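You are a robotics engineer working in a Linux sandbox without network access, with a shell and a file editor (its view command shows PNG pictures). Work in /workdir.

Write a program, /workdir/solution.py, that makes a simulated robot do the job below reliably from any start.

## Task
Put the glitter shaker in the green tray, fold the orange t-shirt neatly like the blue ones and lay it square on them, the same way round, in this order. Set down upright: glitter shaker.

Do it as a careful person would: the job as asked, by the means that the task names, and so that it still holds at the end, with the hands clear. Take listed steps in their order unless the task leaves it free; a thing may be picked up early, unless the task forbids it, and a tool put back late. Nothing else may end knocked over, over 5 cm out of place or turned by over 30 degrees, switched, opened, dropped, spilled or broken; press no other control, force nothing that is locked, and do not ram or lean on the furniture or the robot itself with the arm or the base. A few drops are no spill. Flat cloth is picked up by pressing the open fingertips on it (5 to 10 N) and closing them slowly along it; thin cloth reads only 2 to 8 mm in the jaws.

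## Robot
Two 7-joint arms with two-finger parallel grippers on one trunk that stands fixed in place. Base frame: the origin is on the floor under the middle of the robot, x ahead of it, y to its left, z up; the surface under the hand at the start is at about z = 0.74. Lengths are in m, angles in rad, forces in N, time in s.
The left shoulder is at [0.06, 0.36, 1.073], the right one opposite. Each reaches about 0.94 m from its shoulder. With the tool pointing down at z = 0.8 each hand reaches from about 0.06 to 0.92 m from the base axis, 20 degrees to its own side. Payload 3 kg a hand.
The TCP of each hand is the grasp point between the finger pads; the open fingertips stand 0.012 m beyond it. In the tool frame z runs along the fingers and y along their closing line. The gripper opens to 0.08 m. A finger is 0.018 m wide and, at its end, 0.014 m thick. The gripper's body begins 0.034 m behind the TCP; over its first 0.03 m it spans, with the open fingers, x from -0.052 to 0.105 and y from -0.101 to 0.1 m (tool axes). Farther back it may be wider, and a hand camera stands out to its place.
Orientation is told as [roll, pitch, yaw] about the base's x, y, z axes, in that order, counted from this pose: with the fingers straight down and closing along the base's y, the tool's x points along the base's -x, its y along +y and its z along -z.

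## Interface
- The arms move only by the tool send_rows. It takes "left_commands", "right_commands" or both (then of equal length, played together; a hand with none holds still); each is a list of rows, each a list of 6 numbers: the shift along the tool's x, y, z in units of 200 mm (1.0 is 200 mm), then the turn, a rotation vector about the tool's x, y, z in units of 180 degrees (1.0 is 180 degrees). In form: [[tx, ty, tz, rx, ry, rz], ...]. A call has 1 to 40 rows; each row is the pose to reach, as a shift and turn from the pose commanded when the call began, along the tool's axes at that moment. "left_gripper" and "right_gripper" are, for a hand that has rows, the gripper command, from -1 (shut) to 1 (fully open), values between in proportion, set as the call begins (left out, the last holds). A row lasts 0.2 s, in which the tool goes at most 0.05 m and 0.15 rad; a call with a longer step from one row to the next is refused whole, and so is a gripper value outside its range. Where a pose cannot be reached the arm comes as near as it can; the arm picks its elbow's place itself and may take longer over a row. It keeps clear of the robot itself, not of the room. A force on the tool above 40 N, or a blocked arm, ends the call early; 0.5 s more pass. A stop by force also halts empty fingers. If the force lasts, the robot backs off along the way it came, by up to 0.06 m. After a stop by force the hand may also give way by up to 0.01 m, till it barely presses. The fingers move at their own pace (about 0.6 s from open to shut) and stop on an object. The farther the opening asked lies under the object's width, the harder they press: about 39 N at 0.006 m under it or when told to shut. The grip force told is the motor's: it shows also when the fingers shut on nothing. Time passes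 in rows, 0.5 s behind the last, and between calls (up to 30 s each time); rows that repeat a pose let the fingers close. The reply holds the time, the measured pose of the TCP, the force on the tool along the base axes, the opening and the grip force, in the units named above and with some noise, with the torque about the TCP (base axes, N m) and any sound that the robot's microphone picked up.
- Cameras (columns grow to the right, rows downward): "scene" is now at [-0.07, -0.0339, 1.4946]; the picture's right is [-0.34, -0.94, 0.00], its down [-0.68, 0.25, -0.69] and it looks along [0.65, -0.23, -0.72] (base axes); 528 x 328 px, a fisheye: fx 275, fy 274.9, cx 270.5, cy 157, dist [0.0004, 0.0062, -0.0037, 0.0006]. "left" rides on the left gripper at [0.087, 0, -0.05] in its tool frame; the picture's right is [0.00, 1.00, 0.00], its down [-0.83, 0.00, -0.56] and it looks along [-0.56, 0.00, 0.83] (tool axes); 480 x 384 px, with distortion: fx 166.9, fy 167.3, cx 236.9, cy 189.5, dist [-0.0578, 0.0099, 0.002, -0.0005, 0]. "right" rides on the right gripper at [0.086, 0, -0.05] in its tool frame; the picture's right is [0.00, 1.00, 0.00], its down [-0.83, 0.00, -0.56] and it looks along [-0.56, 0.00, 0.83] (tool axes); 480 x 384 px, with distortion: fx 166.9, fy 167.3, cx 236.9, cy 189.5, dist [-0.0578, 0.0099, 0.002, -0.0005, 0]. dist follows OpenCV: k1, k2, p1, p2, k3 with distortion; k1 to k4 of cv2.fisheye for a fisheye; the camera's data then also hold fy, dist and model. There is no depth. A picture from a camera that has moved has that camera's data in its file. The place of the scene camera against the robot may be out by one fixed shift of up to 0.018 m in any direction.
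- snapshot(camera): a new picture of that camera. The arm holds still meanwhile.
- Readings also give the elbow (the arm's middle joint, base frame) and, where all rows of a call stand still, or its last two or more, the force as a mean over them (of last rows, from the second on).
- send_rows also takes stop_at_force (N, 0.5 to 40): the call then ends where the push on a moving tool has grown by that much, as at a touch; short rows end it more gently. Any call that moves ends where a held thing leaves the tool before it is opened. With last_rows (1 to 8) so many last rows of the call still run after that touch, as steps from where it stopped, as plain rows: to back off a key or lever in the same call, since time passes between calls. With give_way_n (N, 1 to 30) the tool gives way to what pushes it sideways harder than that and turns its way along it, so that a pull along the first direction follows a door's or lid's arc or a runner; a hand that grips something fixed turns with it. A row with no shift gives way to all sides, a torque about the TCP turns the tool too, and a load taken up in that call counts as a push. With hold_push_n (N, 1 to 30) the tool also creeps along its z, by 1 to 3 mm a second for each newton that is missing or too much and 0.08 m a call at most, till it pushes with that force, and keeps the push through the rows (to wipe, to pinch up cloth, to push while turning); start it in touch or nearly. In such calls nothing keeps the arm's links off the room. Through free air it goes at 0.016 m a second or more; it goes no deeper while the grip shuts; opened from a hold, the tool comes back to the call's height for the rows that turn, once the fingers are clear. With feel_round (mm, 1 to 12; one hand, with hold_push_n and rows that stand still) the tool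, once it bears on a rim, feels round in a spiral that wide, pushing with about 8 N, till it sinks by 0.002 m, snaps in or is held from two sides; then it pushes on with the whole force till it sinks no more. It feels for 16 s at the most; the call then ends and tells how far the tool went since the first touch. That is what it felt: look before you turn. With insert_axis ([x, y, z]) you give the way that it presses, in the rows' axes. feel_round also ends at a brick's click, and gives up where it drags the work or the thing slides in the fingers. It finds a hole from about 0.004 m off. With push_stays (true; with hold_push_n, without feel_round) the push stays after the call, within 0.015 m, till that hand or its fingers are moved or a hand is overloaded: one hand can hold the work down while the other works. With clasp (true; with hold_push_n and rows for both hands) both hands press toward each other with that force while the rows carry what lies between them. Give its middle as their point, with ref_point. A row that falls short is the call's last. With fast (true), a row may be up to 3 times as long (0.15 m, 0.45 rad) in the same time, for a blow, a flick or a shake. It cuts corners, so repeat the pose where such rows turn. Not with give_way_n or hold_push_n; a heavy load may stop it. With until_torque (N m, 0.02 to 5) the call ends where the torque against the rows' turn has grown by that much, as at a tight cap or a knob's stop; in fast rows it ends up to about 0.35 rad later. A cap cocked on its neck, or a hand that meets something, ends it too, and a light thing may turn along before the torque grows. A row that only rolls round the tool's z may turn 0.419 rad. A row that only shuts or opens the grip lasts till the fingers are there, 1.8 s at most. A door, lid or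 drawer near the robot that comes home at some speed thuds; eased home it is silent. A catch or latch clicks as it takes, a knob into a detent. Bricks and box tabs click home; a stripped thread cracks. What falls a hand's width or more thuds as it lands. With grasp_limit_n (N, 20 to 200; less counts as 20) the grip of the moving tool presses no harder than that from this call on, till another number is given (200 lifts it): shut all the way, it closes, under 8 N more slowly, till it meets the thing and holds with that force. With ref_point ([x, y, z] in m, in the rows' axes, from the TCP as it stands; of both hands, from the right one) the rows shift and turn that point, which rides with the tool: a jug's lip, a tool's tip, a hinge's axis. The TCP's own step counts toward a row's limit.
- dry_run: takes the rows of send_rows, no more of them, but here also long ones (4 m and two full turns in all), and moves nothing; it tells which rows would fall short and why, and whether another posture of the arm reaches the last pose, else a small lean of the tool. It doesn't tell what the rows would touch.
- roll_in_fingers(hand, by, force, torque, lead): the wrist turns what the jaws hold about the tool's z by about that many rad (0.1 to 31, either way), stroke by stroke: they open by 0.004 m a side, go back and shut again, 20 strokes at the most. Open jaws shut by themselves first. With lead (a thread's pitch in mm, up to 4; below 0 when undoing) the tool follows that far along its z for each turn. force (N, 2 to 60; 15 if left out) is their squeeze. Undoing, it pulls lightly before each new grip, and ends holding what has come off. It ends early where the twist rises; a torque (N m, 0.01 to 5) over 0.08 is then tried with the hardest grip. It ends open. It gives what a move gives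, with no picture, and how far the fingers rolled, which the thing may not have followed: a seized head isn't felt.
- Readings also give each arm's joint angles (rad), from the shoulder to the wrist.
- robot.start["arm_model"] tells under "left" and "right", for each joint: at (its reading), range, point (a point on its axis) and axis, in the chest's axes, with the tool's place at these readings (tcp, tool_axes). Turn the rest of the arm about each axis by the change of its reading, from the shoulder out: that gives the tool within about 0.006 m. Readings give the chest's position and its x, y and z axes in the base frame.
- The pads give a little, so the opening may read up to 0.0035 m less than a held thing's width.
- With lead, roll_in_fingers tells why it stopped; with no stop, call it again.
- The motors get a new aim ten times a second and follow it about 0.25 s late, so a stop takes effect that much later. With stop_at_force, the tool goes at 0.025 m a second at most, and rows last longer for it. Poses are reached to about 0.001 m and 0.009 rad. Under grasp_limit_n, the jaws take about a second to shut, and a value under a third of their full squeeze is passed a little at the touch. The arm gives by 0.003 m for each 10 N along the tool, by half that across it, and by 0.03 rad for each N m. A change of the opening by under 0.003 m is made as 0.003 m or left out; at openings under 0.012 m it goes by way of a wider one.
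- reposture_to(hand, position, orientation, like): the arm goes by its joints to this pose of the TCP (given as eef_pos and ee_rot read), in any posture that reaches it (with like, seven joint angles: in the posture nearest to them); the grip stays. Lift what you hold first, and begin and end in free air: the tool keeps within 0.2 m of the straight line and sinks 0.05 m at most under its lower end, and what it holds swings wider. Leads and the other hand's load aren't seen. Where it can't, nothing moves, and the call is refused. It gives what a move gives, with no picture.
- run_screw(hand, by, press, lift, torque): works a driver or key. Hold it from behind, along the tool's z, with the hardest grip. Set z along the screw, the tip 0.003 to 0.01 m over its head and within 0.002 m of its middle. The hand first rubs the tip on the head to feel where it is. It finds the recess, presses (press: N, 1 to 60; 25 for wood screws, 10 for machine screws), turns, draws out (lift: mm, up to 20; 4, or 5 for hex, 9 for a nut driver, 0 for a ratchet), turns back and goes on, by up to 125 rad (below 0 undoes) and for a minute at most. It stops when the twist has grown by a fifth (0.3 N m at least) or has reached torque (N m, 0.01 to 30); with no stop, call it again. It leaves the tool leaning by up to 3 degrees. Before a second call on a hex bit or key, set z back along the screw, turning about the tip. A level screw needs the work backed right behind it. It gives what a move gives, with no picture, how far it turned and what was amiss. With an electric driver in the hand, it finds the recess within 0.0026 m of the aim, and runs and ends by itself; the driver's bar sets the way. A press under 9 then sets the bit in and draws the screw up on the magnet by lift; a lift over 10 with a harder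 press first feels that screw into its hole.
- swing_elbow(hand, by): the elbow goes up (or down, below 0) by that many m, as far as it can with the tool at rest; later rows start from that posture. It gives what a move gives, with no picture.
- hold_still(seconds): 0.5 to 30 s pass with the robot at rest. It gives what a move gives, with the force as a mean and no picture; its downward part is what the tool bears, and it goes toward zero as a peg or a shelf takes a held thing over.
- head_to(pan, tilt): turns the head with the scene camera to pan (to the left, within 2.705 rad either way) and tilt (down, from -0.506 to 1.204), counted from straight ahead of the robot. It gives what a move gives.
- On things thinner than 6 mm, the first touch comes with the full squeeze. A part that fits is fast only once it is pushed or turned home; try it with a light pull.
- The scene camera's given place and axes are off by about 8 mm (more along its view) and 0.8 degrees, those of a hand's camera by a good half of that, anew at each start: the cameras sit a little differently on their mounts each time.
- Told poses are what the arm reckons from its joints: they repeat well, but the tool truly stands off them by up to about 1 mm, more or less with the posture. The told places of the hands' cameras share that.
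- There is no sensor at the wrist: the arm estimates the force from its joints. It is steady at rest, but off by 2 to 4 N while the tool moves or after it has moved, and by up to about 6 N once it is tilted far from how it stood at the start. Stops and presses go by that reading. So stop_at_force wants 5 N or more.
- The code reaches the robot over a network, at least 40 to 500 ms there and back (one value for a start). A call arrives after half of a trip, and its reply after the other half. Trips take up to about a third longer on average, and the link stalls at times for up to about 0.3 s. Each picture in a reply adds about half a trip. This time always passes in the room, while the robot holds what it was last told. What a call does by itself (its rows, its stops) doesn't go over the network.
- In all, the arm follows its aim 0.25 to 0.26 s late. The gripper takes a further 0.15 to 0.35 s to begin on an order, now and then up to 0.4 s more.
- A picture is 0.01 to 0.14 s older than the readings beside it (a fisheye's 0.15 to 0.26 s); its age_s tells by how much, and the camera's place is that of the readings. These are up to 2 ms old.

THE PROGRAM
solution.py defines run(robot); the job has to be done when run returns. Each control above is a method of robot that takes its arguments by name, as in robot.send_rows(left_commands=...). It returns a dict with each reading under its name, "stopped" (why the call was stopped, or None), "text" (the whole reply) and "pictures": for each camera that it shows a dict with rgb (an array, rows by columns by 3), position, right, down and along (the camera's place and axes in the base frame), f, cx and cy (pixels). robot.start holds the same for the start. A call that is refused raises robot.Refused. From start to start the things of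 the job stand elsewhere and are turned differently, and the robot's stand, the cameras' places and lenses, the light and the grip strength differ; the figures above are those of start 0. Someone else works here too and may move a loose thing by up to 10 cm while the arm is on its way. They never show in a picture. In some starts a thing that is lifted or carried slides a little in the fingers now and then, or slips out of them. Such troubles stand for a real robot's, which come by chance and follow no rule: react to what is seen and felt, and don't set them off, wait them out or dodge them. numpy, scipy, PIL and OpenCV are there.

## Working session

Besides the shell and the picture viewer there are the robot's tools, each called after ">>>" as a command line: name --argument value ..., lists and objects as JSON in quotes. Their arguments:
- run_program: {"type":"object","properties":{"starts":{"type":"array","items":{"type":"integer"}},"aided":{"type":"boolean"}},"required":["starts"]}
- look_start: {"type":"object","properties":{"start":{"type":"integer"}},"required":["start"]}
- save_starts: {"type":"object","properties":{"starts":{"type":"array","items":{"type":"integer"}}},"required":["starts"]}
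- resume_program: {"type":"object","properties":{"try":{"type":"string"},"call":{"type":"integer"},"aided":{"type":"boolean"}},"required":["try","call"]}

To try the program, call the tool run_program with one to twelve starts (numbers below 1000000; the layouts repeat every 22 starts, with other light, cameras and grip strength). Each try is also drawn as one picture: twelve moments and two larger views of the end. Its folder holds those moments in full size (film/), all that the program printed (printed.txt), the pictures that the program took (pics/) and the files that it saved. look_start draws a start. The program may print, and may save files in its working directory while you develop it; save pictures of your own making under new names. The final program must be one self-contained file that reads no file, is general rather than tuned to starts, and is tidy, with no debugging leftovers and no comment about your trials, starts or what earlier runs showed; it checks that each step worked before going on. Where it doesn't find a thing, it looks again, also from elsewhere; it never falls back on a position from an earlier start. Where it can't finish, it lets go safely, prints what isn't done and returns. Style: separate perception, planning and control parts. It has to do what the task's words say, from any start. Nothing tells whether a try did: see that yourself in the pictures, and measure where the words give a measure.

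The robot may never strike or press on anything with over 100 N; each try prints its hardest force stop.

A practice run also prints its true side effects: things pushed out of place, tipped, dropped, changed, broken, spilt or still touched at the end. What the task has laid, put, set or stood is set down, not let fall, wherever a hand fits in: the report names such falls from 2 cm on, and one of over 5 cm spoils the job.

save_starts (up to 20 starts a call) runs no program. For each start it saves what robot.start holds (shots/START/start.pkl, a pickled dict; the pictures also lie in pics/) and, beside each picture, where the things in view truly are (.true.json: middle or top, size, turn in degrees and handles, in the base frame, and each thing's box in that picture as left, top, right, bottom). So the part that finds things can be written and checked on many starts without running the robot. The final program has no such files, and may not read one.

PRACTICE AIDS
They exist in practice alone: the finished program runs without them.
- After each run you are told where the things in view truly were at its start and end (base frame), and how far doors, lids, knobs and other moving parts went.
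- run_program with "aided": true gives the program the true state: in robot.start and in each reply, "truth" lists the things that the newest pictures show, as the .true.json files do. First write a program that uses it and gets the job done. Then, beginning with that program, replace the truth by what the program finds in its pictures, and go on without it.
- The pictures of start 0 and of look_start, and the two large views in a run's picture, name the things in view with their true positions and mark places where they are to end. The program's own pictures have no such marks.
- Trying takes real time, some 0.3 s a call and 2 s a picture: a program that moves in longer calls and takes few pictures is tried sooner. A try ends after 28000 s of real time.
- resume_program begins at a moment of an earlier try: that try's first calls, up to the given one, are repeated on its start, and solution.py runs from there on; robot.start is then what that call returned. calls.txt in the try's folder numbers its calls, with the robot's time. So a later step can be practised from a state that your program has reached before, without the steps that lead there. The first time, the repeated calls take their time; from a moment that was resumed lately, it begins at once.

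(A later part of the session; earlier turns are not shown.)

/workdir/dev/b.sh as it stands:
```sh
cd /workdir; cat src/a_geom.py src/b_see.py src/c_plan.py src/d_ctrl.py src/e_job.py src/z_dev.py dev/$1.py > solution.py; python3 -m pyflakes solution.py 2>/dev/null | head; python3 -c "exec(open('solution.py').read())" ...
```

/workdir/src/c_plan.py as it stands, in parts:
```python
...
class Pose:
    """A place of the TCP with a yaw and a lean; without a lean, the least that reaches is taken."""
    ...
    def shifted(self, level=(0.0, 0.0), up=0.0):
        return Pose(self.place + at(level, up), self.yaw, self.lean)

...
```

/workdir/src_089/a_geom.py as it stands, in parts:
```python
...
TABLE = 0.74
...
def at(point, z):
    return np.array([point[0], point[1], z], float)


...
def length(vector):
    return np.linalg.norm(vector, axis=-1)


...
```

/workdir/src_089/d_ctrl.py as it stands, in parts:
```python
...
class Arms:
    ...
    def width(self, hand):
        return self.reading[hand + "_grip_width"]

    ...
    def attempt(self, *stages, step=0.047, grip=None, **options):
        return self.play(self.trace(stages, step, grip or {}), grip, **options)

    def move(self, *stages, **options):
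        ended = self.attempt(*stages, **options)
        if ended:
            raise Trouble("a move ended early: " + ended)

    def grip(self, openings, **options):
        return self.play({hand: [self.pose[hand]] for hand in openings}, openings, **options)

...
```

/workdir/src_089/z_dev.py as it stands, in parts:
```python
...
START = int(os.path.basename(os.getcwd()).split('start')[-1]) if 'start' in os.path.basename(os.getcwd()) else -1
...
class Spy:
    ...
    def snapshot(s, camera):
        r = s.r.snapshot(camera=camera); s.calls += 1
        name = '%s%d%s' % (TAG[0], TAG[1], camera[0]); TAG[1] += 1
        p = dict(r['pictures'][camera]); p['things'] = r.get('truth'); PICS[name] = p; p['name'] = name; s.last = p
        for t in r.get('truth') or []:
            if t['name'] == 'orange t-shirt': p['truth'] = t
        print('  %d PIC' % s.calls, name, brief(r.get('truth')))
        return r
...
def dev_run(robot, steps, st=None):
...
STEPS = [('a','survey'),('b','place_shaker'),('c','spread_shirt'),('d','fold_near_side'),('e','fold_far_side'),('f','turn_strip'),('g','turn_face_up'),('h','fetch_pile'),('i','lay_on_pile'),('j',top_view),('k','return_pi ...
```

```bash
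cd /workdir; tail -32 runs/097_start13/log.txt | cut -c1-220; echo; tail -32 runs/097_start14/log.txt | cut -c1-220; cat runs/097_start14/printed.txt | head
```

```text
  >> stopped in row 4 (right hand): the force on the tool changed by as much as was asked; the commanded pose now lies on the row's line, as far along as the tool got
  27 t41 n1 r[0.6313, -0.3167, 0.7821] F[2.4, 0.0, 1.1] w0.0603
  28 t42 n1 r[0.6312, -0.3162, 0.8219] F[2.4, -0.5, 1.0] w0.0603
  29 t44 n6 r[0.6316, -0.3162, 0.7859] F[1.4, 0.3, 1.1] w0.0603
  30 t45 n1 r[0.6317, -0.3162, 0.7862] F[1.3, 0.7, 1.1] w0.0366
  31 t47 n4 r[0.6312, -0.3158, 0.7958] F[2.2, -0.4, 0.2] w0.0366
  32 t48 n4 r[0.6326, -0.316, 0.7861] F[1.0, -0.4, 1.0] w0.0366
  >> stopped in row 4 (right hand): the force on the tool changed by as much as was asked; the commanded pose now lies on the row's line, as far along as the tool got
  33 t50 n1 r[0.6315, -0.3162, 0.7862] F[2.0, -0.7, 2.0] w0.0596
  34 t51 n1 r[0.6311, -0.3166, 0.8264] F[1.7, 1.5, -0.1] w0.0596
  35 t53 n4 r[0.6279, -0.3139, 0.7893] F[0.9, -0.8, 1.6] w0.0596
  36 t54 n1 r[0.6278, -0.3138, 0.7891] F[0.6, -0.5, 1.8] w0.037
  37 t55 n4 r[0.6278, -0.3138, 0.799] F[2.4, -0.4, -0.1] w0.037
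  38 t57 n4 r[0.6279, -0.3142, 0.7892] F[0.3, 0.6, 0.6] w0.037
  >> stopped in row 4 (right hand): the force on the tool changed by as much as was asked; the commanded pose now lies on the row's line, as far along as the tool got
  39 t58 n1 r[0.6279, -0.3142, 0.7892] F[-0.1, 0.6, 0.6] w0.0599
  40 t60 n1 r[0.6282, -0.3137, 0.829] F[2.0, -0.7, 0.3] w0.0599
  41 t62 n5 r[0.6315, -0.3122, 0.7961] F[0.5, 0.3, 1.8] w0.0599
  42 t63 n1 r[0.6314, -0.3121, 0.796] F[0.9, 0.4, 1.9] w0.037
  43 t64 n4 r[0.6314, -0.3118, 0.8064] F[2.4, 0.2, 0.7] w0.0
  >> stopped in row 4 (right hand): the held thing left the tool; the commanded pose is now the measured one
FAIL t Trouble('a move ended early: stopped in row 4 (right hand): the held thing left the tool; the commanded pose is now the measured one')
Traceback (most recent call last):
  File "solution.py", line 1389, in dev_run
    getattr(job, step)() if isinstance(step, str) else step(job)
                                                       ~~~~^^^^^
  File "solution.py", line 1425, in trial
    arms.move({h: p.shifted(up=0.02)}, {h: p.shifted((0.0, -0.04), 0.02)}, {h: p.shifted(up=0.02)}, {h: p.shifted(up=0.01)})
    ~~~~~~~~~^^^^^^^^^^^^^^^^^^^^^^^^^^^^^^^^^^^^^^^^^^^^^^^^^^^^^^^^^^^^^^^^^^^^^^^^^^^^^^^^^^^^^^^^^^^^^^^^^^^^^^^^^^^^^^^
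  File "solution.py", line 901, in move
    raise Trouble("a move ended early: " + ended)
<run_path>.Trouble: a move ended early: stopped in row 4 (right hand): the held thing left the tool; the commanded pose is now the measured one

  >> stopped in row 4 (right hand): the force on the tool changed by as much as was asked; the commanded pose now lies on the row's line, as far along as the tool got
  99 t139 n1 r[0.7895, -0.3427, 0.7824] F[0.7, -3.2, -1.9] w0.0601
  100 t140 n1 r[0.7888, -0.3429, 0.8223] F[-1.7, -2.9, -0.6] w0.0601
  101 t141 n4 r[0.7896, -0.3415, 0.7862] F[0.1, -1.7, -1.4] w0.0601
  102 t143 n1 r[0.7896, -0.3415, 0.7862] F[0.4, -1.9, -1.2] w0.037
  103 t144 n4 r[0.7896, -0.3418, 0.796] F[2.0, -2.7, -1.2] w0.037
  104 t146 n4 r[0.7895, -0.3417, 0.7864] F[0.0, -2.9, -1.5] w0.037
  >> stopped in row 4 (right hand): the force on the tool changed by as much as was asked; the commanded pose now lies on the row's line, as far along as the tool got
  105 t147 n1 r[0.7894, -0.3416, 0.7863] F[-0.4, -2.7, -1.8] w0.0599
  106 t148 n1 r[0.7891, -0.3419, 0.8266] F[-0.5, -2.1, 1.0] w0.0599
  107 t150 n4 r[0.7909, -0.3429, 0.7892] F[1.1, -2.9, -1.4] w0.0599
  108 t151 n1 r[0.7909, -0.3428, 0.789] F[1.0, -3.0, -1.1] w0.037
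  109 t153 n4 r[0.7905, -0.3425, 0.7991] F[0.3, -3.4, -1.7] w0.037
  110 t154 n4 r[0.7918, -0.3425, 0.7891] F[-0.1, -2.1, -1.4] w0.037
  >> stopped in row 4 (right hand): the force on the tool changed by as much as was asked; the commanded pose now lies on the row's line, as far along as the tool got
  111 t156 n1 r[0.7908, -0.3427, 0.789] F[1.1, -1.3, -1.1] w0.0599
  112 t157 n1 r[0.7901, -0.343, 0.8288] F[-0.1, -3.2, -2.8] w0.0599
  113 t158 n5 r[0.7895, -0.3418, 0.7953] F[1.0, -3.0, -0.5] w0.0599
  114 t160 n1 r[0.7894, -0.3419, 0.7954] F[1.3, -3.0, -0.1] w0.0366
  115 t162 n4 r[0.7897, -0.3421, 0.8067] F[-0.7, -2.4, 0.1] w0.0172
  >> stopped in row 4 (right hand): the held thing left the tool; the commanded pose is now the measured one
FAIL t Trouble('a move ended early: stopped in row 4 (right hand): the held thing left the tool; the commanded pose is now the measured one')
Traceback (most recent call last):
  File "solution.py", line 1389, in dev_run
    getattr(job, step)() if isinstance(step, str) else step(job)
                                                       ~~~~^^^^^
  File "solution.py", line 1425, in trial
    arms.move({h: p.shifted(up=0.02)}, {h: p.shifted((0.0, -0.04), 0.02)}, {h: p.shifted(up=0.02)}, {h: p.shifted(up=0.01)})
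    ~~~~~~~~~^^^^^^^^^^^^^^^^^^^^^^^^^^^^^^^^^^^^^^^^^^^^^^^^^^^^^^^^^^^^^^^^^^^^^^^^^^^^^^^^^^^^^^^^^^^^^^^^^^^^^^^^^^^^^^^
  File "solution.py", line 901, in move
    raise Trouble("a move ended early: " + ended)
<run_path>.Trouble: a move ended early: stopped in row 4 (right hand): the held thing left the tool; the commanded pose is now the measured one
FAIL t Trouble('a move ended early: stopped in row 4 (right hand): the held thing left the tool; the commanded pose is now the measured one')
```

```bash
cd /workdir; cat src/c_plan.py
```

```text
# ---------------------------------------------------------------- planning

SHOULDER = {"left": np.array([0.06, 0.36, 1.073]), "right": np.array([0.06, -0.36, 1.073])}
WRIST_REACH, WRIST_BACK, WRIST_OFFSET = 0.705, 0.207, 0.088
UPRIGHT_REACH, FULL_REACH = 0.79, 0.925
OPEN = 0.08
SHAKER_GRIP = 0.026
CLEAR = TABLE + 0.13

# Places on the flat shirt: u from the hem toward the neck, v toward the side that is folded first.
SLEEVE_SPAN = 0.47
SIDE_HOLD = {"left": np.array([0.355, 0.256]), "right": np.array([0.012, 0.158])}
SIDE_YAW, HANG_YAW = {"left": 0.6, "right": QUARTER}, 1.6
STEEP_SLANT, LAY_SLANT = 0.85, 0.22
CREASE = {"left": STRIP_WIDE / 2, "right": 0.09}
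NEAR_LOSS, FAR_LOSS = {"left": 0.045, "right": 0.03}, {"left": 0.045, "right": 0.04}

# Places on the strip: u from the collar toward the hem.
STRIP_HEADING, TURN_PRESS = -0.70, 0.26
SHOULDER_PINCH, WAIST_PINCH = 0.022, 0.185
SHOULDER_PAIR, WAIST_PAIR = (0.16, 0.2), (0.095, 0.33)
SHOULDER_PITCH = 0.06
SHOULDER_OPENING, WAIST_OPENING = 0.055, 0.063

# Places on the pile: u from its middle toward its collar.
LAY_FROM, LAY_TO = 0.11, -0.094

# To bend the pile's path, the push has to act PILE_DRAG * bend off its middle; the open fingers give some of that.
PILE_DRAG, SHARPEST_BEND, FINGER_LEVER = 0.01, 6.3, 0.045


class Pose:
    """A place of the TCP with a yaw and a lean; without a lean, the least that reaches is taken."""

    def __init__(self, place, yaw, lean=None):
        self.place, self.yaw = np.array(place, float), float(yaw)
        self.lean = None if lean is None else np.array(lean, float)

    def shifted(self, level=(0.0, 0.0), up=0.0):
        return Pose(self.place + at(level, up), self.yaw, self.lean)

    def at_least(self, z):
        return self.shifted(up=max(z - self.place[2], 0.0))


def reach(hand, point):
    return length(point - SHOULDER[hand][:2])


def within_reach(hand, place):
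    """The place, drawn back along x as far as the stretched arm needs."""
    _, y, z = place - SHOULDER[hand]
    return np.array([min(place[0], SHOULDER[hand][0] + np.sqrt(FULL_REACH**2 - y**2 - z**2)), *place[1:]])


def lean_for(hand, place, toward=None, given=(0.0, 0.0)):
    """The least lean, on top of a given one and toward a bearing or else away from the shoulder, to get to a place."""
    toward = way(bearing(place - SHOULDER[hand]) if toward is None else toward)
    leans = given + np.outer(np.arange(0.0, 1.2, 0.005), toward)
    angles = np.linalg.norm(leans, axis=1)
    axes = np.c_[leans * np.sinc(angles / np.pi)[:, None], -np.cos(angles)]
    wrists = place - WRIST_BACK * axes - SHOULDER[hand]
    along = (wrists * axes).sum(1)
    stretch = np.hypot(along, np.linalg.norm(wrists - along[:, None] * axes, axis=1) - WRIST_OFFSET)
    return leans[np.argmax(stretch <= max(WRIST_REACH, stretch.min()))]


def touching(hand, point, yaw, opening, lean=None, floor=TABLE):
    """The pose in which both open fingertips press on cloth; a lean keeps them level with each other."""
    if lean is None:
        place = at(point, floor + 0.014)
        outward = yaw if np.cos(yaw - bearing(place - SHOULDER[hand])) > 0 else yaw + np.pi
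        lean = lean_for(hand, place, outward)
    up = attitude(yaw, lean)[2]
    below = 0.009 * abs(up[0]) + (opening / 2 + 0.014) * abs(up[1]) - 0.012 * up[2]
    return Pose(at(point, floor + 0.001 + below), yaw, lean)


def lean_over(point, yaw, shaker):
    """The lean that lifts the camera side of a hand on the table above the shaker, if that stands under it."""
    out, beside = Frame(point, yaw + np.pi).local(shaker)
    if not 0.0 < out < 0.14 or abs(beside) > 0.135:
        return None
    return -way(yaw) * min(np.arctan2(0.018, out - SHAKER_RADIUS), 0.45)


def look_pose(point, height, yaw=0.0, ahead=0.0):
    """The pose that has a hand's camera over a point, or short of it by ahead."""
    return Pose(at(point + (0.087 - ahead) * way(yaw), height), yaw)


def clearance(points, obstacles):
    return min([gap(point, shape) for point in points for shape in obstacles] + [1.0])


def shaker_grasp(hand, foot, obstacles, tilt):
    """The grasp from above whose open fingers keep farthest from the other things."""
    outward = bearing(at(foot, 0.0) - SHOULDER[hand])
    inward = -1.0 if hand == "left" else 1.0
    tilt = max(tilt, length(lean_for(hand, at(foot, TABLE + SHAKER_GRIP))))
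    yaws = outward + np.arange(-0.5, 0.51, 0.25) if tilt else inward * np.arange(-0.5, 2.1, 0.25)

    def merit(yaw):
        fingers = [foot + side * 0.047 * way(yaw + QUARTER) for side in (-1, 1)]
        return min(clearance(fingers, obstacles), 0.03) - 0.003 * abs(yaw)

    yaw = max(yaws, key=merit)
    return Pose(at(foot, TABLE + SHAKER_GRIP), yaw, tilt * way(yaw))


def handover_spot(edge, obstacles, start):
    """A free place on the table that both hands reach upright."""
    spots = [np.array([x, y]) for x in np.arange(edge + 0.04, 0.8, 0.01) for y in np.arange(-0.3, 0.3, 0.01)]
    spots = [spot for spot in spots if max(reach(hand, spot) for hand in HANDS) < UPRIGHT_REACH]
    return max(spots, key=lambda spot: min(clearance([spot], obstacles), spot[0] - edge, 0.07)
               - 0.02 * length(spot - start))


def sleeve_pinch(hand, outline, angle):
    """The pinch on the sleeve that ends the heap on this hand's side; angle runs from right to left."""
    if hand == "right":
        point = Frame(tip(outline, angle + np.pi, 0.008), angle).point(0.019, 0.002)
        return touching(hand, point, angle, 0.052, lean_for(hand, at(point, TABLE + 0.014), angle + np.pi))
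    return touching(hand, Frame(tip(outline, angle), angle).point(-0.005, 0.005), angle - np.pi, 0.04)


def room_lacking(pinch, tray):
    """How far the heap has to be drawn away from the tray for the left hand's fingers to fit in."""
    rim = box(tray, TRAY_WIDE, TRAY_WIDE)
    for away in np.arange(0.0, 0.08, 0.005):
        place = Frame(pinch.place, pinch.yaw).moved(away)
        if clearance([place.point(0.0, v) for v in (-0.034, 0.0, 0.034)], [rim]) > 0.018:
            break
    return away


def abreast(x, y, z, apart, **more):
    """Both hands side by side, cameras outward."""
    return dict(left=Pose([x, y + apart / 2, z], -QUARTER), right=Pose([x, y - apart / 2, z], QUARTER), **more)


def shake_out(y, edge):
    """From the heap up until the shirt hangs by its sleeves, then onto the table over its edge, hem last."""
    return [abreast(0.68, y, TABLE + 0.43, SLEEVE_SPAN),
            abreast(edge - 0.04, y, TABLE + 0.43, SLEEVE_SPAN, step=0.035, hold=2),
            abreast(edge - 0.04, y, TABLE + 0.35, SLEEVE_SPAN, step=0.03),
            abreast(edge + 0.08, y, TABLE + 0.33, SLEEVE_SPAN),
            abreast(0.86, y, TABLE + 0.15 + (edge - 0.56), SLEEVE_SPAN)]


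def hem_pinch(outline):
    """The pinch on the left corner of a hem that lies toward the robot."""
    corner = tip(outline, 0.75 * np.pi)
    hem = outline[(outline[:, 1] < corner[1] - 0.03) & (outline[:, 1] > corner[1] - 0.2)
                  & (outline[:, 0] < corner[0] + 0.05)]
    angle = -np.arctan(fit_line(hem[:, 1], hem[:, 0], 0.003)[0]) if len(hem) > 20 else 0.0
    return touching("right", Frame(corner, angle).point(0.013, -0.013), angle, 0.04)


def folding_place(edge, tray):
    """Where the flat shirt is to lie: collar toward the tray, swung in till the left hand reaches the far sleeve."""
    neck = min(box(tray, TRAY_WIDE, TRAY_WIDE)[:, 1].min() - 0.025, 0.26)
    for swing in np.arange(0.0, 0.2, 0.005):
        shirt = Frame([edge + 0.02 + STRIP_WIDE / 2, neck - SHIRT_LONG - swing * NECK_OUT], QUARTER + swing)
        if reach("left", shirt.point(0.34, 0.035 - SLEEVE_OUT)) < 0.855:
            break
    return shirt


def side_hands(left, right, twist):
    """Hands on one sleeve and hem corner; a twist of the sleeve, from 0 to 1, keeps the hanging collar open."""
    yaw = SIDE_YAW["left"] + twist * (HANG_YAW - SIDE_YAW["left"])
    return dict(left=Pose(within_reach("left", left), yaw), right=Pose(within_reach("right", right), SIDE_YAW["right"]))


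def side_held(shirt, slant, landed, twist, slack=0.0, **more):
    """The shirt lying flat up to a slanted line and hanging from there."""
    rise = np.array([-np.sin(slant), np.cos(slant)])
    places = []
    for held in SIDE_HOLD.values():
        height = (held - [SHIRT_LONG / 2, landed]) @ rise
        places.append(at(shirt.world(held - rise * height), TABLE + 0.005 + height + slack))
    return dict(side_hands(*places, twist), **more)


def fold_over(shirt, held, yaws, loss):
    """Arcs that take held places of the shirt over its creases; loss is the cloth that bend and pinch use up."""
    stages = []
    for angle in (0.7, 1.3, 1.9, 2.4, 2.9):
        stage = {}
        for hand, (u, v) in held.items():
            radius = v - np.sign(v) * (CREASE[hand] + loss[hand] / 2)
            height = max(0.005 + 0.7 * abs(radius) * np.sin(angle), 0.028)
            stage[hand] = Pose(at(shirt.point(u, v - radius + radius * np.cos(angle)), TABLE + height), yaws[hand])
        stages.append(stage)
    return stages


def side_hang(y, slant, z, **more):
    """The shirt hanging by one sleeve and hem corner, with its hem end raised by slant."""
    span = SIDE_HOLD["left"] - SIDE_HOLD["right"]
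    apart, lower = length(span) * way(bearing(span) - slant)
    return dict(side_hands([0.72, y, TABLE + z], [0.72, y - apart, TABLE + z - lower], 1.0), **more)


def lay_sideways(shirt):
    """Up into a hang that lets the collar fall open, then down across the table and over a crease."""
    y = shirt.point(SIDE_HOLD["left"][0] + 0.04)[1]
    rise = [dict(left=Pose([0.82, y, TABLE + 0.24], -1.3), right=Pose([0.57, y - 0.17, TABLE + 0.21], 0.5)),
            dict(left=Pose([0.76, y, TABLE + 0.41], -0.6), right=Pose([0.62, y - 0.29, TABLE + 0.38], 1.1)),
            side_hang(y, STEEP_SLANT, 0.50, hold=4),
            side_hang(y, (STEEP_SLANT + LAY_SLANT) / 2, 0.53, step=0.012), side_hang(y, LAY_SLANT, 0.545, step=0.012)]
    flat = {hand: Pose(at(shirt.world(held), TABLE + 0.03), SIDE_YAW[hand]) for hand, held in SIDE_HOLD.items()}
    lay = [side_held(shirt, LAY_SLANT, -0.27, 1.0, 0.03, step=0.02, hold=2),
           side_held(shirt, LAY_SLANT, -0.23, 1.0, 0.015), side_held(shirt, LAY_SLANT, -0.07, 1.0),
           side_held(shirt, 0.13, 0.03, 0.5), side_held(shirt, 0.0, 0.105, 0.0), dict(flat, step=0.03)]
    taut = dict(SIDE_HOLD, left=SIDE_HOLD["left"] + [0.012, 0.0])
    return rise, lay, fold_over(shirt, taut, SIDE_YAW, NEAR_LOSS)


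def far_side_holds(shirt, outline):
    """Where the far sleeve and the far side by the hem are pinched, on the shirt and as poses."""
    points = shirt.local(outline)
    sleeve = tip(points, -QUARTER) + [-0.012, 0.035]
    while reach("left", shirt.world(sleeve)) > 0.845 and sleeve[1] < -0.18:
        sleeve += [0.001, 0.003]
    corner = tip(points[points[:, 0] < 0.15], -QUARTER - 0.5)
    held = {"left": sleeve, "right": corner + [0.025, 0.012]}
    yaws = {"left": bearing(at(shirt.world(held["left"]), 0.0) - SHOULDER["left"]), "right": shirt.angle}
    return held, {hand: touching(hand, shirt.world(held[hand]), yaws[hand], 0.036) for hand in HANDS}


def pair(frame, u, z, apart, splay, pitch=0.0):
    """Both hands side by side across a frame, cameras outward and wrists apart; a pitch lowers the rear fingertips."""
    poses = {}
    for hand, side in zip(HANDS, (1, -1)):
        place = at(frame.point(u, side * apart / 2), z)
        lean = lean_for(hand, place, given=[pitch, -side * splay] @ frame.axes)
        poses[hand] = Pose(place, frame.angle - side * QUARTER, lean)
    return poses


def turning_presses(strip, shaker):
    """Fingertips on the collar end and on the middle of the strip, to slide it round."""
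    neck = strip.point(0.045)
    return {"left": touching("left", neck, strip.angle, 0.05, lean_over(neck, strip.angle, shaker)),
            "right": touching("right", strip.point(TURN_PRESS), strip.angle + QUARTER, 0.06)}


def strip_stop(strip, edge, shaker):
    """Where the strip is slid to: hem away from the pile, and room for both hands at its shoulders."""
    stop = Frame([edge + 0.078, strip.origin[1]], STRIP_HEADING)
    for _ in range(40):
        along, out = stop.local(shaker)
        if reach("right", stop.point(TURN_PRESS)) < 0.845 and (along < -0.108 or out > 0.21):
            break
        stop = Frame(stop.origin - [0.0, 0.005], stop.angle)
    return stop


def between(start, goal, share):
    return Frame(start.origin + share * (goal.origin - start.origin), start.angle + share * (goal.angle - start.angle))


def turning_place(tray, shaker):
    """Where the strip is laid face up, hem over the table's edge: the frame of the hands as they let go."""
    y = min(0.09, box(tray, TRAY_WIDE, TRAY_WIDE)[:, 1].min() - STRIP_WIDE / 2 - 0.025)
    if shaker[0] < 0.72:
        y = min(y, shaker[1] - 0.22)
    across = y - SHOULDER_PAIR[0] / 2 - SHOULDER["right"][1]
    return Frame([SHOULDER["right"][0] + np.sqrt(0.855**2 - across**2), y], 0.0)


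def shoulder_pinch(strip):
    """One fingertip on the folded layers and one, lower, on the table, so that no layer slips under it."""
    return pair(strip, SHOULDER_PINCH, TABLE + 0.016, *SHOULDER_PAIR, SHOULDER_PITCH)


def turn_over(strip, place, edge):
    """From the shoulder pinch up into a hang, down before the table's edge, and out along the table."""
    def hands(frame, u, z, **more):
        return dict(pair(frame, u, TABLE + z, *SHOULDER_PAIR), **more)

    on_table = place.origin[0] - edge
    rise = [hands(strip, SHOULDER_PINCH + u, z) for u, z in ((0.0, 0.08), (0.06, 0.24), (0.13, 0.40))]
    rise += [hands(Frame(strip.point(0.10), strip.angle / 2), 0.0, 0.49),
             hands(place, -on_table - 0.04, 0.49, step=0.03, hold=3)]
    way_out = ((-on_table - 0.04, on_table + 0.01), (0.03 - on_table, on_table - 0.015), (-0.03, 0.055), (0.0, 0.04))
    return rise, [hands(place, u, z) for u, z in way_out]


def pushed(pile, travel, turn):
    """Where the pile gets to when it is pushed sideways along an arc, to its left if travel is above zero."""
    chord = Frame(pile.origin, pile.angle + turn / 2)
    return Frame(chord.point(0.0, travel * np.sinc(turn / (2 * np.pi))), pile.angle + turn)


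def pushing_point(pile, travel, offset, off=0.0):
    return pile.point(offset, -np.sign(travel) * (PILE_WIDE / 2 + 0.012 + off))


def push_offset(pile, travel, turn):
    """Where along its side the pile is pushed, and by how much the fingers then lack the lever for the turn.

    The place is kept near enough for both fingertips to stay low.
    """
    wanted = PILE_DRAG * turn / travel
    stations = [pushed(pile, share * travel, share * turn) for share in (0.0, 0.33, 0.67, 1.0)]
    farthest = np.max([reach("right", pushing_point(station, travel, 0.0)) for station in stations], 0)
    room = UPRIGHT_REACH + np.where(travel > 0, 0.02, -0.015) - farthest
    offset = np.clip(np.minimum(wanted, room), -0.05, 0.035)
    return offset, np.maximum(abs(wanted - offset) - FINGER_LEVER, 0.0) + np.maximum(offset - room, 0.0)


def push_choices(pile, travels, bends):
    """Travels and turns of a fan of pushes, with the effort of each."""
    travel, bend = (grid.ravel() for grid in np.meshgrid(travels, np.linspace(-SHARPEST_BEND, SHARPEST_BEND, bends)))
    turn = travel * bend
    return travel, turn, 0.03 + 0.05 * abs(travel) + 0.02 * abs(turn) + 3 * push_offset(pile, travel, turn)[1]


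def best_push(pile, side, cost):
    """The travel and turn with which the cheapest plan begins, of those of one or two pushes toward one side."""
    def finish(start, spacing, bends):
        travel, turn, effort = push_choices(start, side * np.arange(0.015, 0.42, spacing), bends)
        return travel, turn, effort + cost(pushed(start, travel, turn))

    travel, turn, effort = push_choices(pile, side * np.arange(0.03, 0.3, 0.03), 13)
    halfway = pushed(pile, travel[:, None], turn[:, None])
    plans = np.c_[finish(pile, 0.005, 85), (travel, turn, effort + finish(halfway, 0.012, 25)[2].min(1))]
    return plans[:2, np.argmin(plans[2])]


def laying_reach(pile):
    return reach("left", pile.point(LAY_FROM, WAIST_PAIR[0] / 2))


def fetching_push(pile, waist, edge):
    """The push that brings the pile under both hands: on the table, clear of the strip and of the hand there."""
    camera = waist.point(0.0, -WAIST_PAIR[0] / 2 - 0.105)

    def cost(stop):
        corners = np.array([stop.point(u, v) for u, v in CORNERS * [PILE_LONG, PILE_WIDE]])
        along, across = abs(((camera - stop.origin) * stop.axes).sum(-1))
        faults = [laying_reach(stop) - 0.84,
                  2 * (corners[..., 1].max(0) - waist.origin[1] + STRIP_WIDE / 2 + 0.03),
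                  2 * (0.03 - np.maximum(along - PILE_LONG / 2, across - PILE_WIDE / 2)),
                  edge - 0.045 - corners[..., 0].min(0),
                  (stop.angle - 0.65) / 4]
        return np.maximum(faults, 0.0).sum(0)
    return best_push(pile, 1, cost)


def returning_push(pile, home):
    return best_push(pile, -1, lambda stop: 2 * length(stop.origin - home.origin) + 0.12 * abs(stop.angle - home.angle))


def push_path(pile, travel, turn):
    """Poses of the open right hand at the pile's side: above, down beside it, along the push, and off again.

    On the way back the hand leans away from the pile, to stay clear of the shirt on top.
    The fingertips keep just off the table, where they do not ride up the rounded side.
    """
    offset = push_offset(pile, travel, turn)[0]
    tilt, low = (0.0, 0.002) if travel > 0 else (0.37, 0.0028)

    def hand(share, off=0.0, up=0.0):
        now = pushed(pile, share * travel, share * turn)
        point = pushing_point(now, travel, offset, off)
        lean = lean_for("right", at(point, TABLE + 0.02), given=-tilt * now.axes[1])
        return {"right": touching("right", point, now.angle + QUARTER, OPEN, lean, TABLE + low + up)}
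    return ([hand(0.0, 0.03, 0.12), hand(0.0, 0.03, 0.06)], hand(0.0, 0.03),
            [hand(share) for share in np.linspace(0, 1, 9)])


def waist_hands(frame, u, z, **more):
    return dict(pair(frame, u, z, *WAIST_PAIR), **more)


def waist_pinch(waist):
    return waist_hands(waist, 0.0, TABLE + 0.015)


def hang_folded(waist, pile):
    """From the pinch at the waist up until both halves hang, and over the pile's collar end."""
    return [waist_hands(waist, 0.0, TABLE + 0.10), waist_hands(waist, 0.04, TABLE + 0.24),
            waist_hands(waist, 0.04, PILE_TOP + 0.27, hold=2), waist_hands(pile, LAY_FROM, PILE_TOP + 0.27, hold=3)]


def lay_folded(pile, aside):
    """Onto the pile, far end first and fold last; turned about the fold against a collar that hangs aside."""
    turn = -0.4 * np.clip(aside, -0.018, 0.018) / (LAY_FROM - LAY_TO)
    frame = pile.moved(LAY_TO, 0.0, turn).moved(-LAY_TO)
    way_in = ((LAY_FROM, 0.231), (0.08, 0.206), (0.0, 0.126), (-0.066, 0.05), (LAY_TO, 0.023))
    return [waist_hands(frame, u, PILE_TOP + z) for u, z in way_in]


def smoothing_pats(pile):
    """Fingertips down on the fold, where it was pinched and at its corners, and up again."""
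    return [dict(pair(pile, u, PILE_TOP + z, apart, WAIST_PAIR[1]), step=step)
            for u, apart in ((-0.078, 0.1), (-0.085, 0.16))
            for z, step in ((0.06, 0.03), (0.035, 0.02), (0.021, 0.007), (0.021, 0.007), (0.06, 0.02))]


def lay_anywhere(held, edge):
    """For hands that hold cloth and cannot go on: over the middle of the table, and down."""
    places = np.array([pose.place for pose in held.values()])
    lowest = places[:, 2].min()
    if lowest < PILE_TOP + 0.07:
        return [held]
    level = [edge + 0.17, 0.0] - places[:, :2].mean(0)
    return [{hand: Pose(pose.place + at(level, up), pose.yaw) for hand, pose in held.items()}
            for up in (0.0, PILE_TOP + 0.05 - lowest)]
```

```bash
cd /workdir; ls dev | tr '\n' ' '; echo; cat dev/t30.py; cat src/z_dev.py; for r in 093 094 095 096 097; do for d in runs/${r}_*; do echo "$d: $(head -c 400 $d/printed.txt)"; done; done 2>/dev/null | head -70
```

```text
_x.py b.sh base.py cam.py corn.py dbg.py ds.py e1.py e10.py e11.py e12.py e13.py e14.py e15.py e16.py e17.py e18.py e19.py e2.py e20.py e21.py e22.py e23.py e24.py e25.py e26.py e27.py e28.py e29.py e3.py e30.py e4.py e5.py e6.py e7.py e8.py e9.py ed.py faceup.py fin.py fin2.py final.sh gp.py grid.py hang.py hang2.py judge.py kin.py laid.py lg.sh mk.sh mkst.py multi.py ov.py over.py pick.py pileerr.py pinch.py plans.py pre.py res.sh rs.sh rv.sh sheet.py show.sh skew.py stages.py stick.py sum.sh t1.py t10.py t11.py t12.py t2.py t20.py t21.py t22.py t23.py t24.py t25.py t26.py t27.py t28.py t29.py t3.py t30.py t31.py t4.py t5.py t6.py t7.py t8.py t9.py tops.py tsh.py util.py viz.py zoomsh.py 
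def run(robot):
    robot.start.setdefault('pictures', {})
    arms = Arms(robot); h = 'right'
    def look(tag):
        r = robot.snapshot(camera=h); a = arms.reading
        print(tag, 'tcp', a[h + '_eef_pos'], 'w', a[h + '_grip_width'], 'F', a[h + '_contact_force'], [(t['centre'], t['tilt'], t['yaw']) for t in r['truth'] if 'glitter' in t['name']])
    p0 = arms.pose[h]
    def probe(tag):
        arms.grip({h: 0.05}, grasp_limit_n=200); look(tag + ' 50')
        arms.grip({h: 0.062}); look(tag + ' 62')
    print(p0.yaw, p0.lean)
    probe('first')
    arms.grip({h: 0.0}, grasp_limit_n=200); look('shut hard'); probe('after shut')
    for d in (0.012, 0.016):
        print(arms.attempt({h: p0.shifted(up=-d)}, step=0.004)); look('down %s' % d)
    arms.attempt({h: p0}); probe('after down')
    arms.attempt({h: p0.shifted(up=-0.006)}, step=0.004)
    for a in (0.6, -0.6, 0.0):
        arms.attempt({h: Pose(p0.place - [0, 0, 0.006], p0.yaw + a, p0.lean)}); look('twist %s' % a)
    arms.attempt({h: p0}); probe('after twist')
    arms.move({'left': Pose([0.50, -0.05, 0.85], -1.0, [0.4, -0.4])}); robot.snapshot(camera='left')

# ================= development harness
import os, pickle, time, traceback
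START = int(os.path.basename(os.getcwd()).split('start')[-1]) if 'start' in os.path.basename(os.getcwd()) else -1
FILM = set(); import sys; _out = sys.stdout
PICS = {}; TAG = ['x', 0]; T0 = time.time()
def brief(truth):
    out = []
    for t in truth or []:
        n = t['name']
        if n == 'orange t-shirt': out.append('shirt ABCD %s N %s' % (t['own_corners'], t['neck']))
        elif n in ('glitter shaker', 'small tray', 'folded blue t-shirt'): out.append('%s %s %s %s' % (n[:7], t['centre'], t['yaw'], t.get('tilt')))
    return ' | '.join(out)
class Spy:
    def __init__(s, robot): s.r = robot; s.start = robot.start; s.Refused = robot.Refused; s.calls = 0
    def __getattr__(s, k): return getattr(s.r, k)
    def send_rows(s, **kw):
        r = s.r.send_rows(**kw); s.calls += 1
        hs = [h for h in HANDS if h + '_commands' in kw]
        print('  %d t%.0f n%d' % (s.calls, r['clock'], len(kw[hs[0] + '_commands'])), *['%s%s F%s w%s' % (h[0], r[h + '_eef_pos'], r[h + '_contact_force'], r[h + '_grip_width']) for h in hs])
        for l in r['text'].split('\n'):
            if l and not l.startswith(('stops so far', 'left_', 'right_', 'chest', 'head', 'clock', 'left joints', 'right joints', 'truth')): print('  >>', l[:260])
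        if TAG[0] in FILM and len(kw[hs[0] + '_commands']) > 6: s.snapshot('scene')
        return r
    def snapshot(s, camera):
        r = s.r.snapshot(camera=camera); s.calls += 1
        name = '%s%d%s' % (TAG[0], TAG[1], camera[0]); TAG[1] += 1
        p = dict(r['pictures'][camera]); p['things'] = r.get('truth'); PICS[name] = p; p['name'] = name; s.last = p
        for t in r.get('truth') or []:
            if t['name'] == 'orange t-shirt': p['truth'] = t
        print('  %d PIC' % s.calls, name, brief(r.get('truth')))
        return r
_view = Eyes.view
def view(self, hand):
    v = _view(self, hand); p = self.robot.last; p['told'] = p['position']; p['position'] = v.eye; p['shift'] = v.shift
    return v
Eyes.view = view
def _noisy(f):
    def g(*a):
        r = f(*a); print('strip', r[0].origin, np.degrees(r[0].angle), r[1]); return r
    return g
fit_strip, fit_waist = _noisy(fit_strip), _noisy(fit_waist)
_misfit = misfit
def misfit(*a):
    r = _misfit(*a); print('note misfit', r); return r
def state(job):
    d = {k: (('F', v.origin, v.angle) if isinstance(v, Frame) else v) for k, v in job.__dict__.items() if k not in ('arms', 'eyes')}
    return dict(job=d, shifts=job.eyes.shifts, pose={h: (p.place, p.yaw, p.lean) for h, p in job.arms.pose.items()})
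def restore(job, st):
    for k, v in st['job'].items(): setattr(job, k, Frame(v[1], v[2]) if isinstance(v, tuple) and len(v) == 3 and isinstance(v[0], str) else v)
    job.eyes.shifts = st['shifts']; job.arms.pose.update({h: Pose(*p) for h, p in st['pose'].items()})
def dev_run(robot, steps, st=None):
    spy = Spy(robot); robot.start.setdefault('pictures', {}); job = Job(spy); states = {}
    sys.stdout = open('log.txt', 'w', buffering=1); verdict = 'DONE'
    if st: restore(job, st)
    else: robot.head_to(pan=0.0, tilt=0.7); spy.calls += 1
    try:
        for tag, step in steps:
            TAG[:] = [tag, 0]; print('== %s call %d real %.0f' % (tag, spy.calls, time.time() - T0))
            states[tag] = dict(state(job), call=spy.calls)
            getattr(job, step)() if isinstance(step, str) else step(job)
        states['end'] = dict(state(job), call=spy.calls)
        print('DONE real %.0f' % (time.time() - T0))
    except Exception as e:
        print('FAIL', tag, repr(e)); traceback.print_exc(file=sys.stdout); verdict = 'FAIL %s %r' % (tag, e)
    pickle.dump(PICS, open('pics.pkl', 'wb')); pickle.dump(states, open('states.pkl', 'wb'))
    sys.stdout = _out; print(verdict[:160])
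def overview(job):
    y = job.shirt.origin[1]
    job.arms.move(dict(left=Pose([0.66, y + 0.35, 1.04], 0.0), right=Pose([0.66, y + 0.04, 1.04], 0.0)))
    job.eyes.view('left'); job.eyes.view('right')
def top_view(job):
    x, y = job.pile.origin
    job.arms.move(dict(left=PARKED['left']), dict(right=Pose([x - 0.02, y, 1.02], 0.0)), grip={'right': OPEN})
    job.eyes.view('right')
    job.arms.robot.last['pile'] = (job.pile.origin, job.pile.angle)
    T = job.arms.robot.last['things'] or []
    blue = sorted([t for t in T if 'blue' in t['name']], key=lambda t: -t['centre'][2])
    P = Frame(blue[0]['centre'], np.radians(blue[0]['yaw'] + 90)) if blue else job.pile
    job.arms.robot.last['pile'] = (P.origin, P.angle)
    for t in T:
        if 'orange' in t['name']: print('bundle', (1000 * P.local(np.array(t['corners'])[:, :2])).round().astype(int).tolist(), 'neck', (1000 * P.local(t['neck'][:2])).round().astype(int).tolist(), 'top', t['top_z'], 'home', (1000 * (P.origin - job.pile_home.origin)).round().astype(int).tolist(), round(np.degrees(P.angle - job.pile_home.angle)))
STEPS = [('a','survey'),('b','place_shaker'),('c','spread_shirt'),('d','fold_near_side'),('e','fold_far_side'),('f','turn_strip'),('g','turn_face_up'),('h','fetch_pile'),('i','lay_on_pile'),('j',top_view),('k','return_pile'),('l',top_view),('m','last_look')]
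runs/093_start14: Traceback (most recent call last):
  File "<frozen runpy>", line 203, in _run_module_as_main
  File "<frozen runpy>", line 88, in _run_code
  File "solution.py", line 1420, in run
    look('held')
    ~~~~^^^^^^^^
  File "solution.py", line 1418, in look
    print(tag, 'tcp', r[h + '_eef
runs/094_start14: held tcp [0.6296, -0.18, 0.7743] w 0.0353 F [0.1, -2.1, -0.6] [([0.627, -0.18, 0.766], 1, [0.74, 0.793])]
open tcp [0.6296, -0.18, 0.7743] w 0.0583 F [0.3, -2.3, -1.0] [([0.627, -0.191, 0.767], 3, [0.74, 0.794])]
up 6 tcp [0.6295, -0.1801, 0.7799] w 0.0583 F [0.7, -1.0, -1.4] [([0.627, -0.191, 0.773], 3, [0.746, 0.8])]
down 4 tcp [0.6302, -0.1802, 0.7741] w 0.0586 F [-1.1, -0.4, 6.4] [([0.627, -0.
runs/095_start14: -0.0040000000000000036 [-1.99998400e-03  7.99997867e-06]
first 50 tcp [0.6296, -0.18, 0.7743] w 0.0503 F [0.4, -2.5, -1.1] [([0.627, -0.187, 0.767], 3, 87.0)]
first 62 tcp [0.6296, -0.18, 0.7742] w 0.0623 F [0.4, -2.1, -0.9] [([0.627, -0.193, 0.767], 3, 87.0)]
shut hard tcp [0.6296, -0.18, 0.7742] w 0.0353 F [0.2, -2.2, -0.8] [([0.627, -0.18, 0.767], 2, 87.0)]
after shut 50 tcp [0.6296, -0.18, 0.7
runs/096_start0: FAIL t Trouble('a move ended early: stopped in row 6 (right hand): the force on the tool passed its limit at 40 N (the readings are from after the stop); the co
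runs/096_start13: 30:35.2 34:35.2 38:36.6 42:37.4 30:35.2 34:35.2 38:37.0 42:37.0 30:35.2 34:35.2 38:37.0 42:37.0
DONE
runs/096_start14: 30:35.0 34:35.4 38:36.6 42:37.3 30:35.4 34:34.9 38:37.2 42:37.0 30:35.3 34:35.3 38:37.0 42:37.3
DONE
runs/096_start19: 30:35.4 34:34.6 STUCK
DONE
runs/096_start237: 30:35.1 34:35.4 38:37.2 42:37.2 30:35.4 34:35.1 38:37.2 42:37.2 30:35.4 34:35.4 38:36.9 42:37.2
DONE
runs/096_start3: 30:35.5 34:35.5 38:37.1 42:37.4 30:34.7 34:36.3 STUCK
DONE
runs/097_start12: 38:37.2 40:37.2 42:37.4 46:37.0 49:36.7 56:36.7 38:37.0 40:37.2 42:37.2 46:37.0 49:37.0 56:37.0 38:36.7 40:37.4 42:37.4 46:37.2 49:36.7 56:37.0 38:37.2 40:37.0 42:37.2 dz15 46:36.7 49:36.7 56:36.7
DONE
runs/097_start13: FAIL t Trouble('a move ended early: stopped in row 4 (right hand): the held thing left the tool; the commanded pose is now the measured one')
runs/097_start14: FAIL t Trouble('a move ended early: stopped in row 4 (right hand): the held thing left the tool; the commanded pose is now the measured one')
runs/097_start19: 38:37.2 40:36.9 42:36.9 46:36.9 49:36.9 56:36.7 38:36.9 40:36.9 42:36.9 46:37.2 49:36.9 56:36.9 38:36.9 40:37.2 42:36.9 46:36.9 49:36.9 56:36.7 38:36.9 40:37.2 42:36.9 46:36.9 49:36.9 56:36.7
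DONE
runs/097_start237: 38:36.9 40:37.2 42:37.2 46:36.9 49:36.9 56:36.9 38:36.9 40:37.2 42:37.2 46:36.9 dz10 49:37.2 56:36.9 38:36.6 40:37.2 42:36.9 46:37.2 49:37.2 56:36.6 38:36.9 40:37.2 42:36.9 46:37.2 49:36.9 56:36.9
DONE
runs/097_start3: 38:36.7 40:36.7 42:36.7 46:37.1 49:37.1 56:36.7 38:37.1 40:37.1 42:37.1 46:36.7 49:36.7 56:36.7 38:37.1 40:37.1 42:37.1 46:36.7 49:36.7 56:36.7 38:36.7 40:36.7 42:37.1 46:36.7 49:36.7 56:36.7
DONE
```

```bash
cd /workdir; cat > dev/t32.py <<'EOF'
def trial(job):
    arms, robot = job.arms, job.arms.robot
    def where():
        r = robot.r.snapshot(camera='right'); t = [t for t in r['truth'] if 'glitter' in t['name']][0]
        return np.array(t['centre']), t['tilt']
    h = 'right'; rng = np.random.default_rng(START); out = []
    for _ in range(3):
        c, _ = where(); arms.move({h: Pose(at(c, 0.86), 0.0)}, {h: Pose(at(c, 0.81), 0.0)}); arms.move({h: Pose(at(c, 0.86), 0.0)})
    try:
      for k in range(24):
        c, tilt = where(); z = [0.0335, 0.034, 0.0345, 0.035][k % 4]; yaw = rng.uniform(-0.3, 0.3)
        if tilt > 10: out.append('TOPPLED'); break
        p = Pose(at(c + rng.normal(0, 0.0012, 3), TABLE + z), yaw, (0, 0))
        arms.move({h: p.shifted(up=0.035)}, {h: p}, step=0.02, grip={h: 0.06})
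        arms.grip({h: 0.0}, grasp_limit_n=25); w = arms.width(h)
        arms.move({h: p.shifted(up=0.02)}, {h: p.shifted(up=0.006)})
        arms.attempt({h: p.shifted(up=-0.004)}, step=0.004, stop_at_force=5); dz = arms.pose[h].place[2] - p.place[2]
        p = arms.pose[h]
        c0, t0 = where()
        arms.grip({h: 0.06}, grasp_limit_n=200)
        c1, t1 = where(); moved = length((c1 - c0)[:2])
        out.append('%.1f:%.1f%s%s' % (z * 1000, w * 1000, ' t%d' % t0 if t0 > 1 else '', ' dz%d' % (dz * 1000) if abs(dz) > 0.003 else ''))
        if moved > 0.006:
            out.append('STUCK')
            for n, (gap_, down) in enumerate([(0.045, 0.003), (0.045, 0.006), (0.058, 0.006)] if START % 2 else [(0.045, 0.006), (0.045, 0.009), (0.058, 0.006)]):
                arms.grip({h: gap_})
                arms.attempt({h: p.shifted(up=-down)}, *[{h: Pose(p.place - [0, 0, down], p.yaw + a, p.lean)} for a in (0.6, -0.6, 0.0)], {h: p})
                c2, t2 = where(); arms.grip({h: 0.07}); c3, t3 = where()
                free = length((c3 - c2)[:2]) < 0.003
                out.append('[%d %s off%d t%d]' % (n, 'free' if free else 'still', 1000 * length((c2 - c0)[:2]), t3))
                if free: break
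            else: break
        arms.move({h: p.shifted(up=0.04)})
    finally:
        print(' '.join(out), file=_out)
def run(robot):
    dev_run(robot, [STEPS[0], ('t', trial)])
EOF
bash dev/b.sh t32
```

```text
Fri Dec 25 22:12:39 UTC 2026
```

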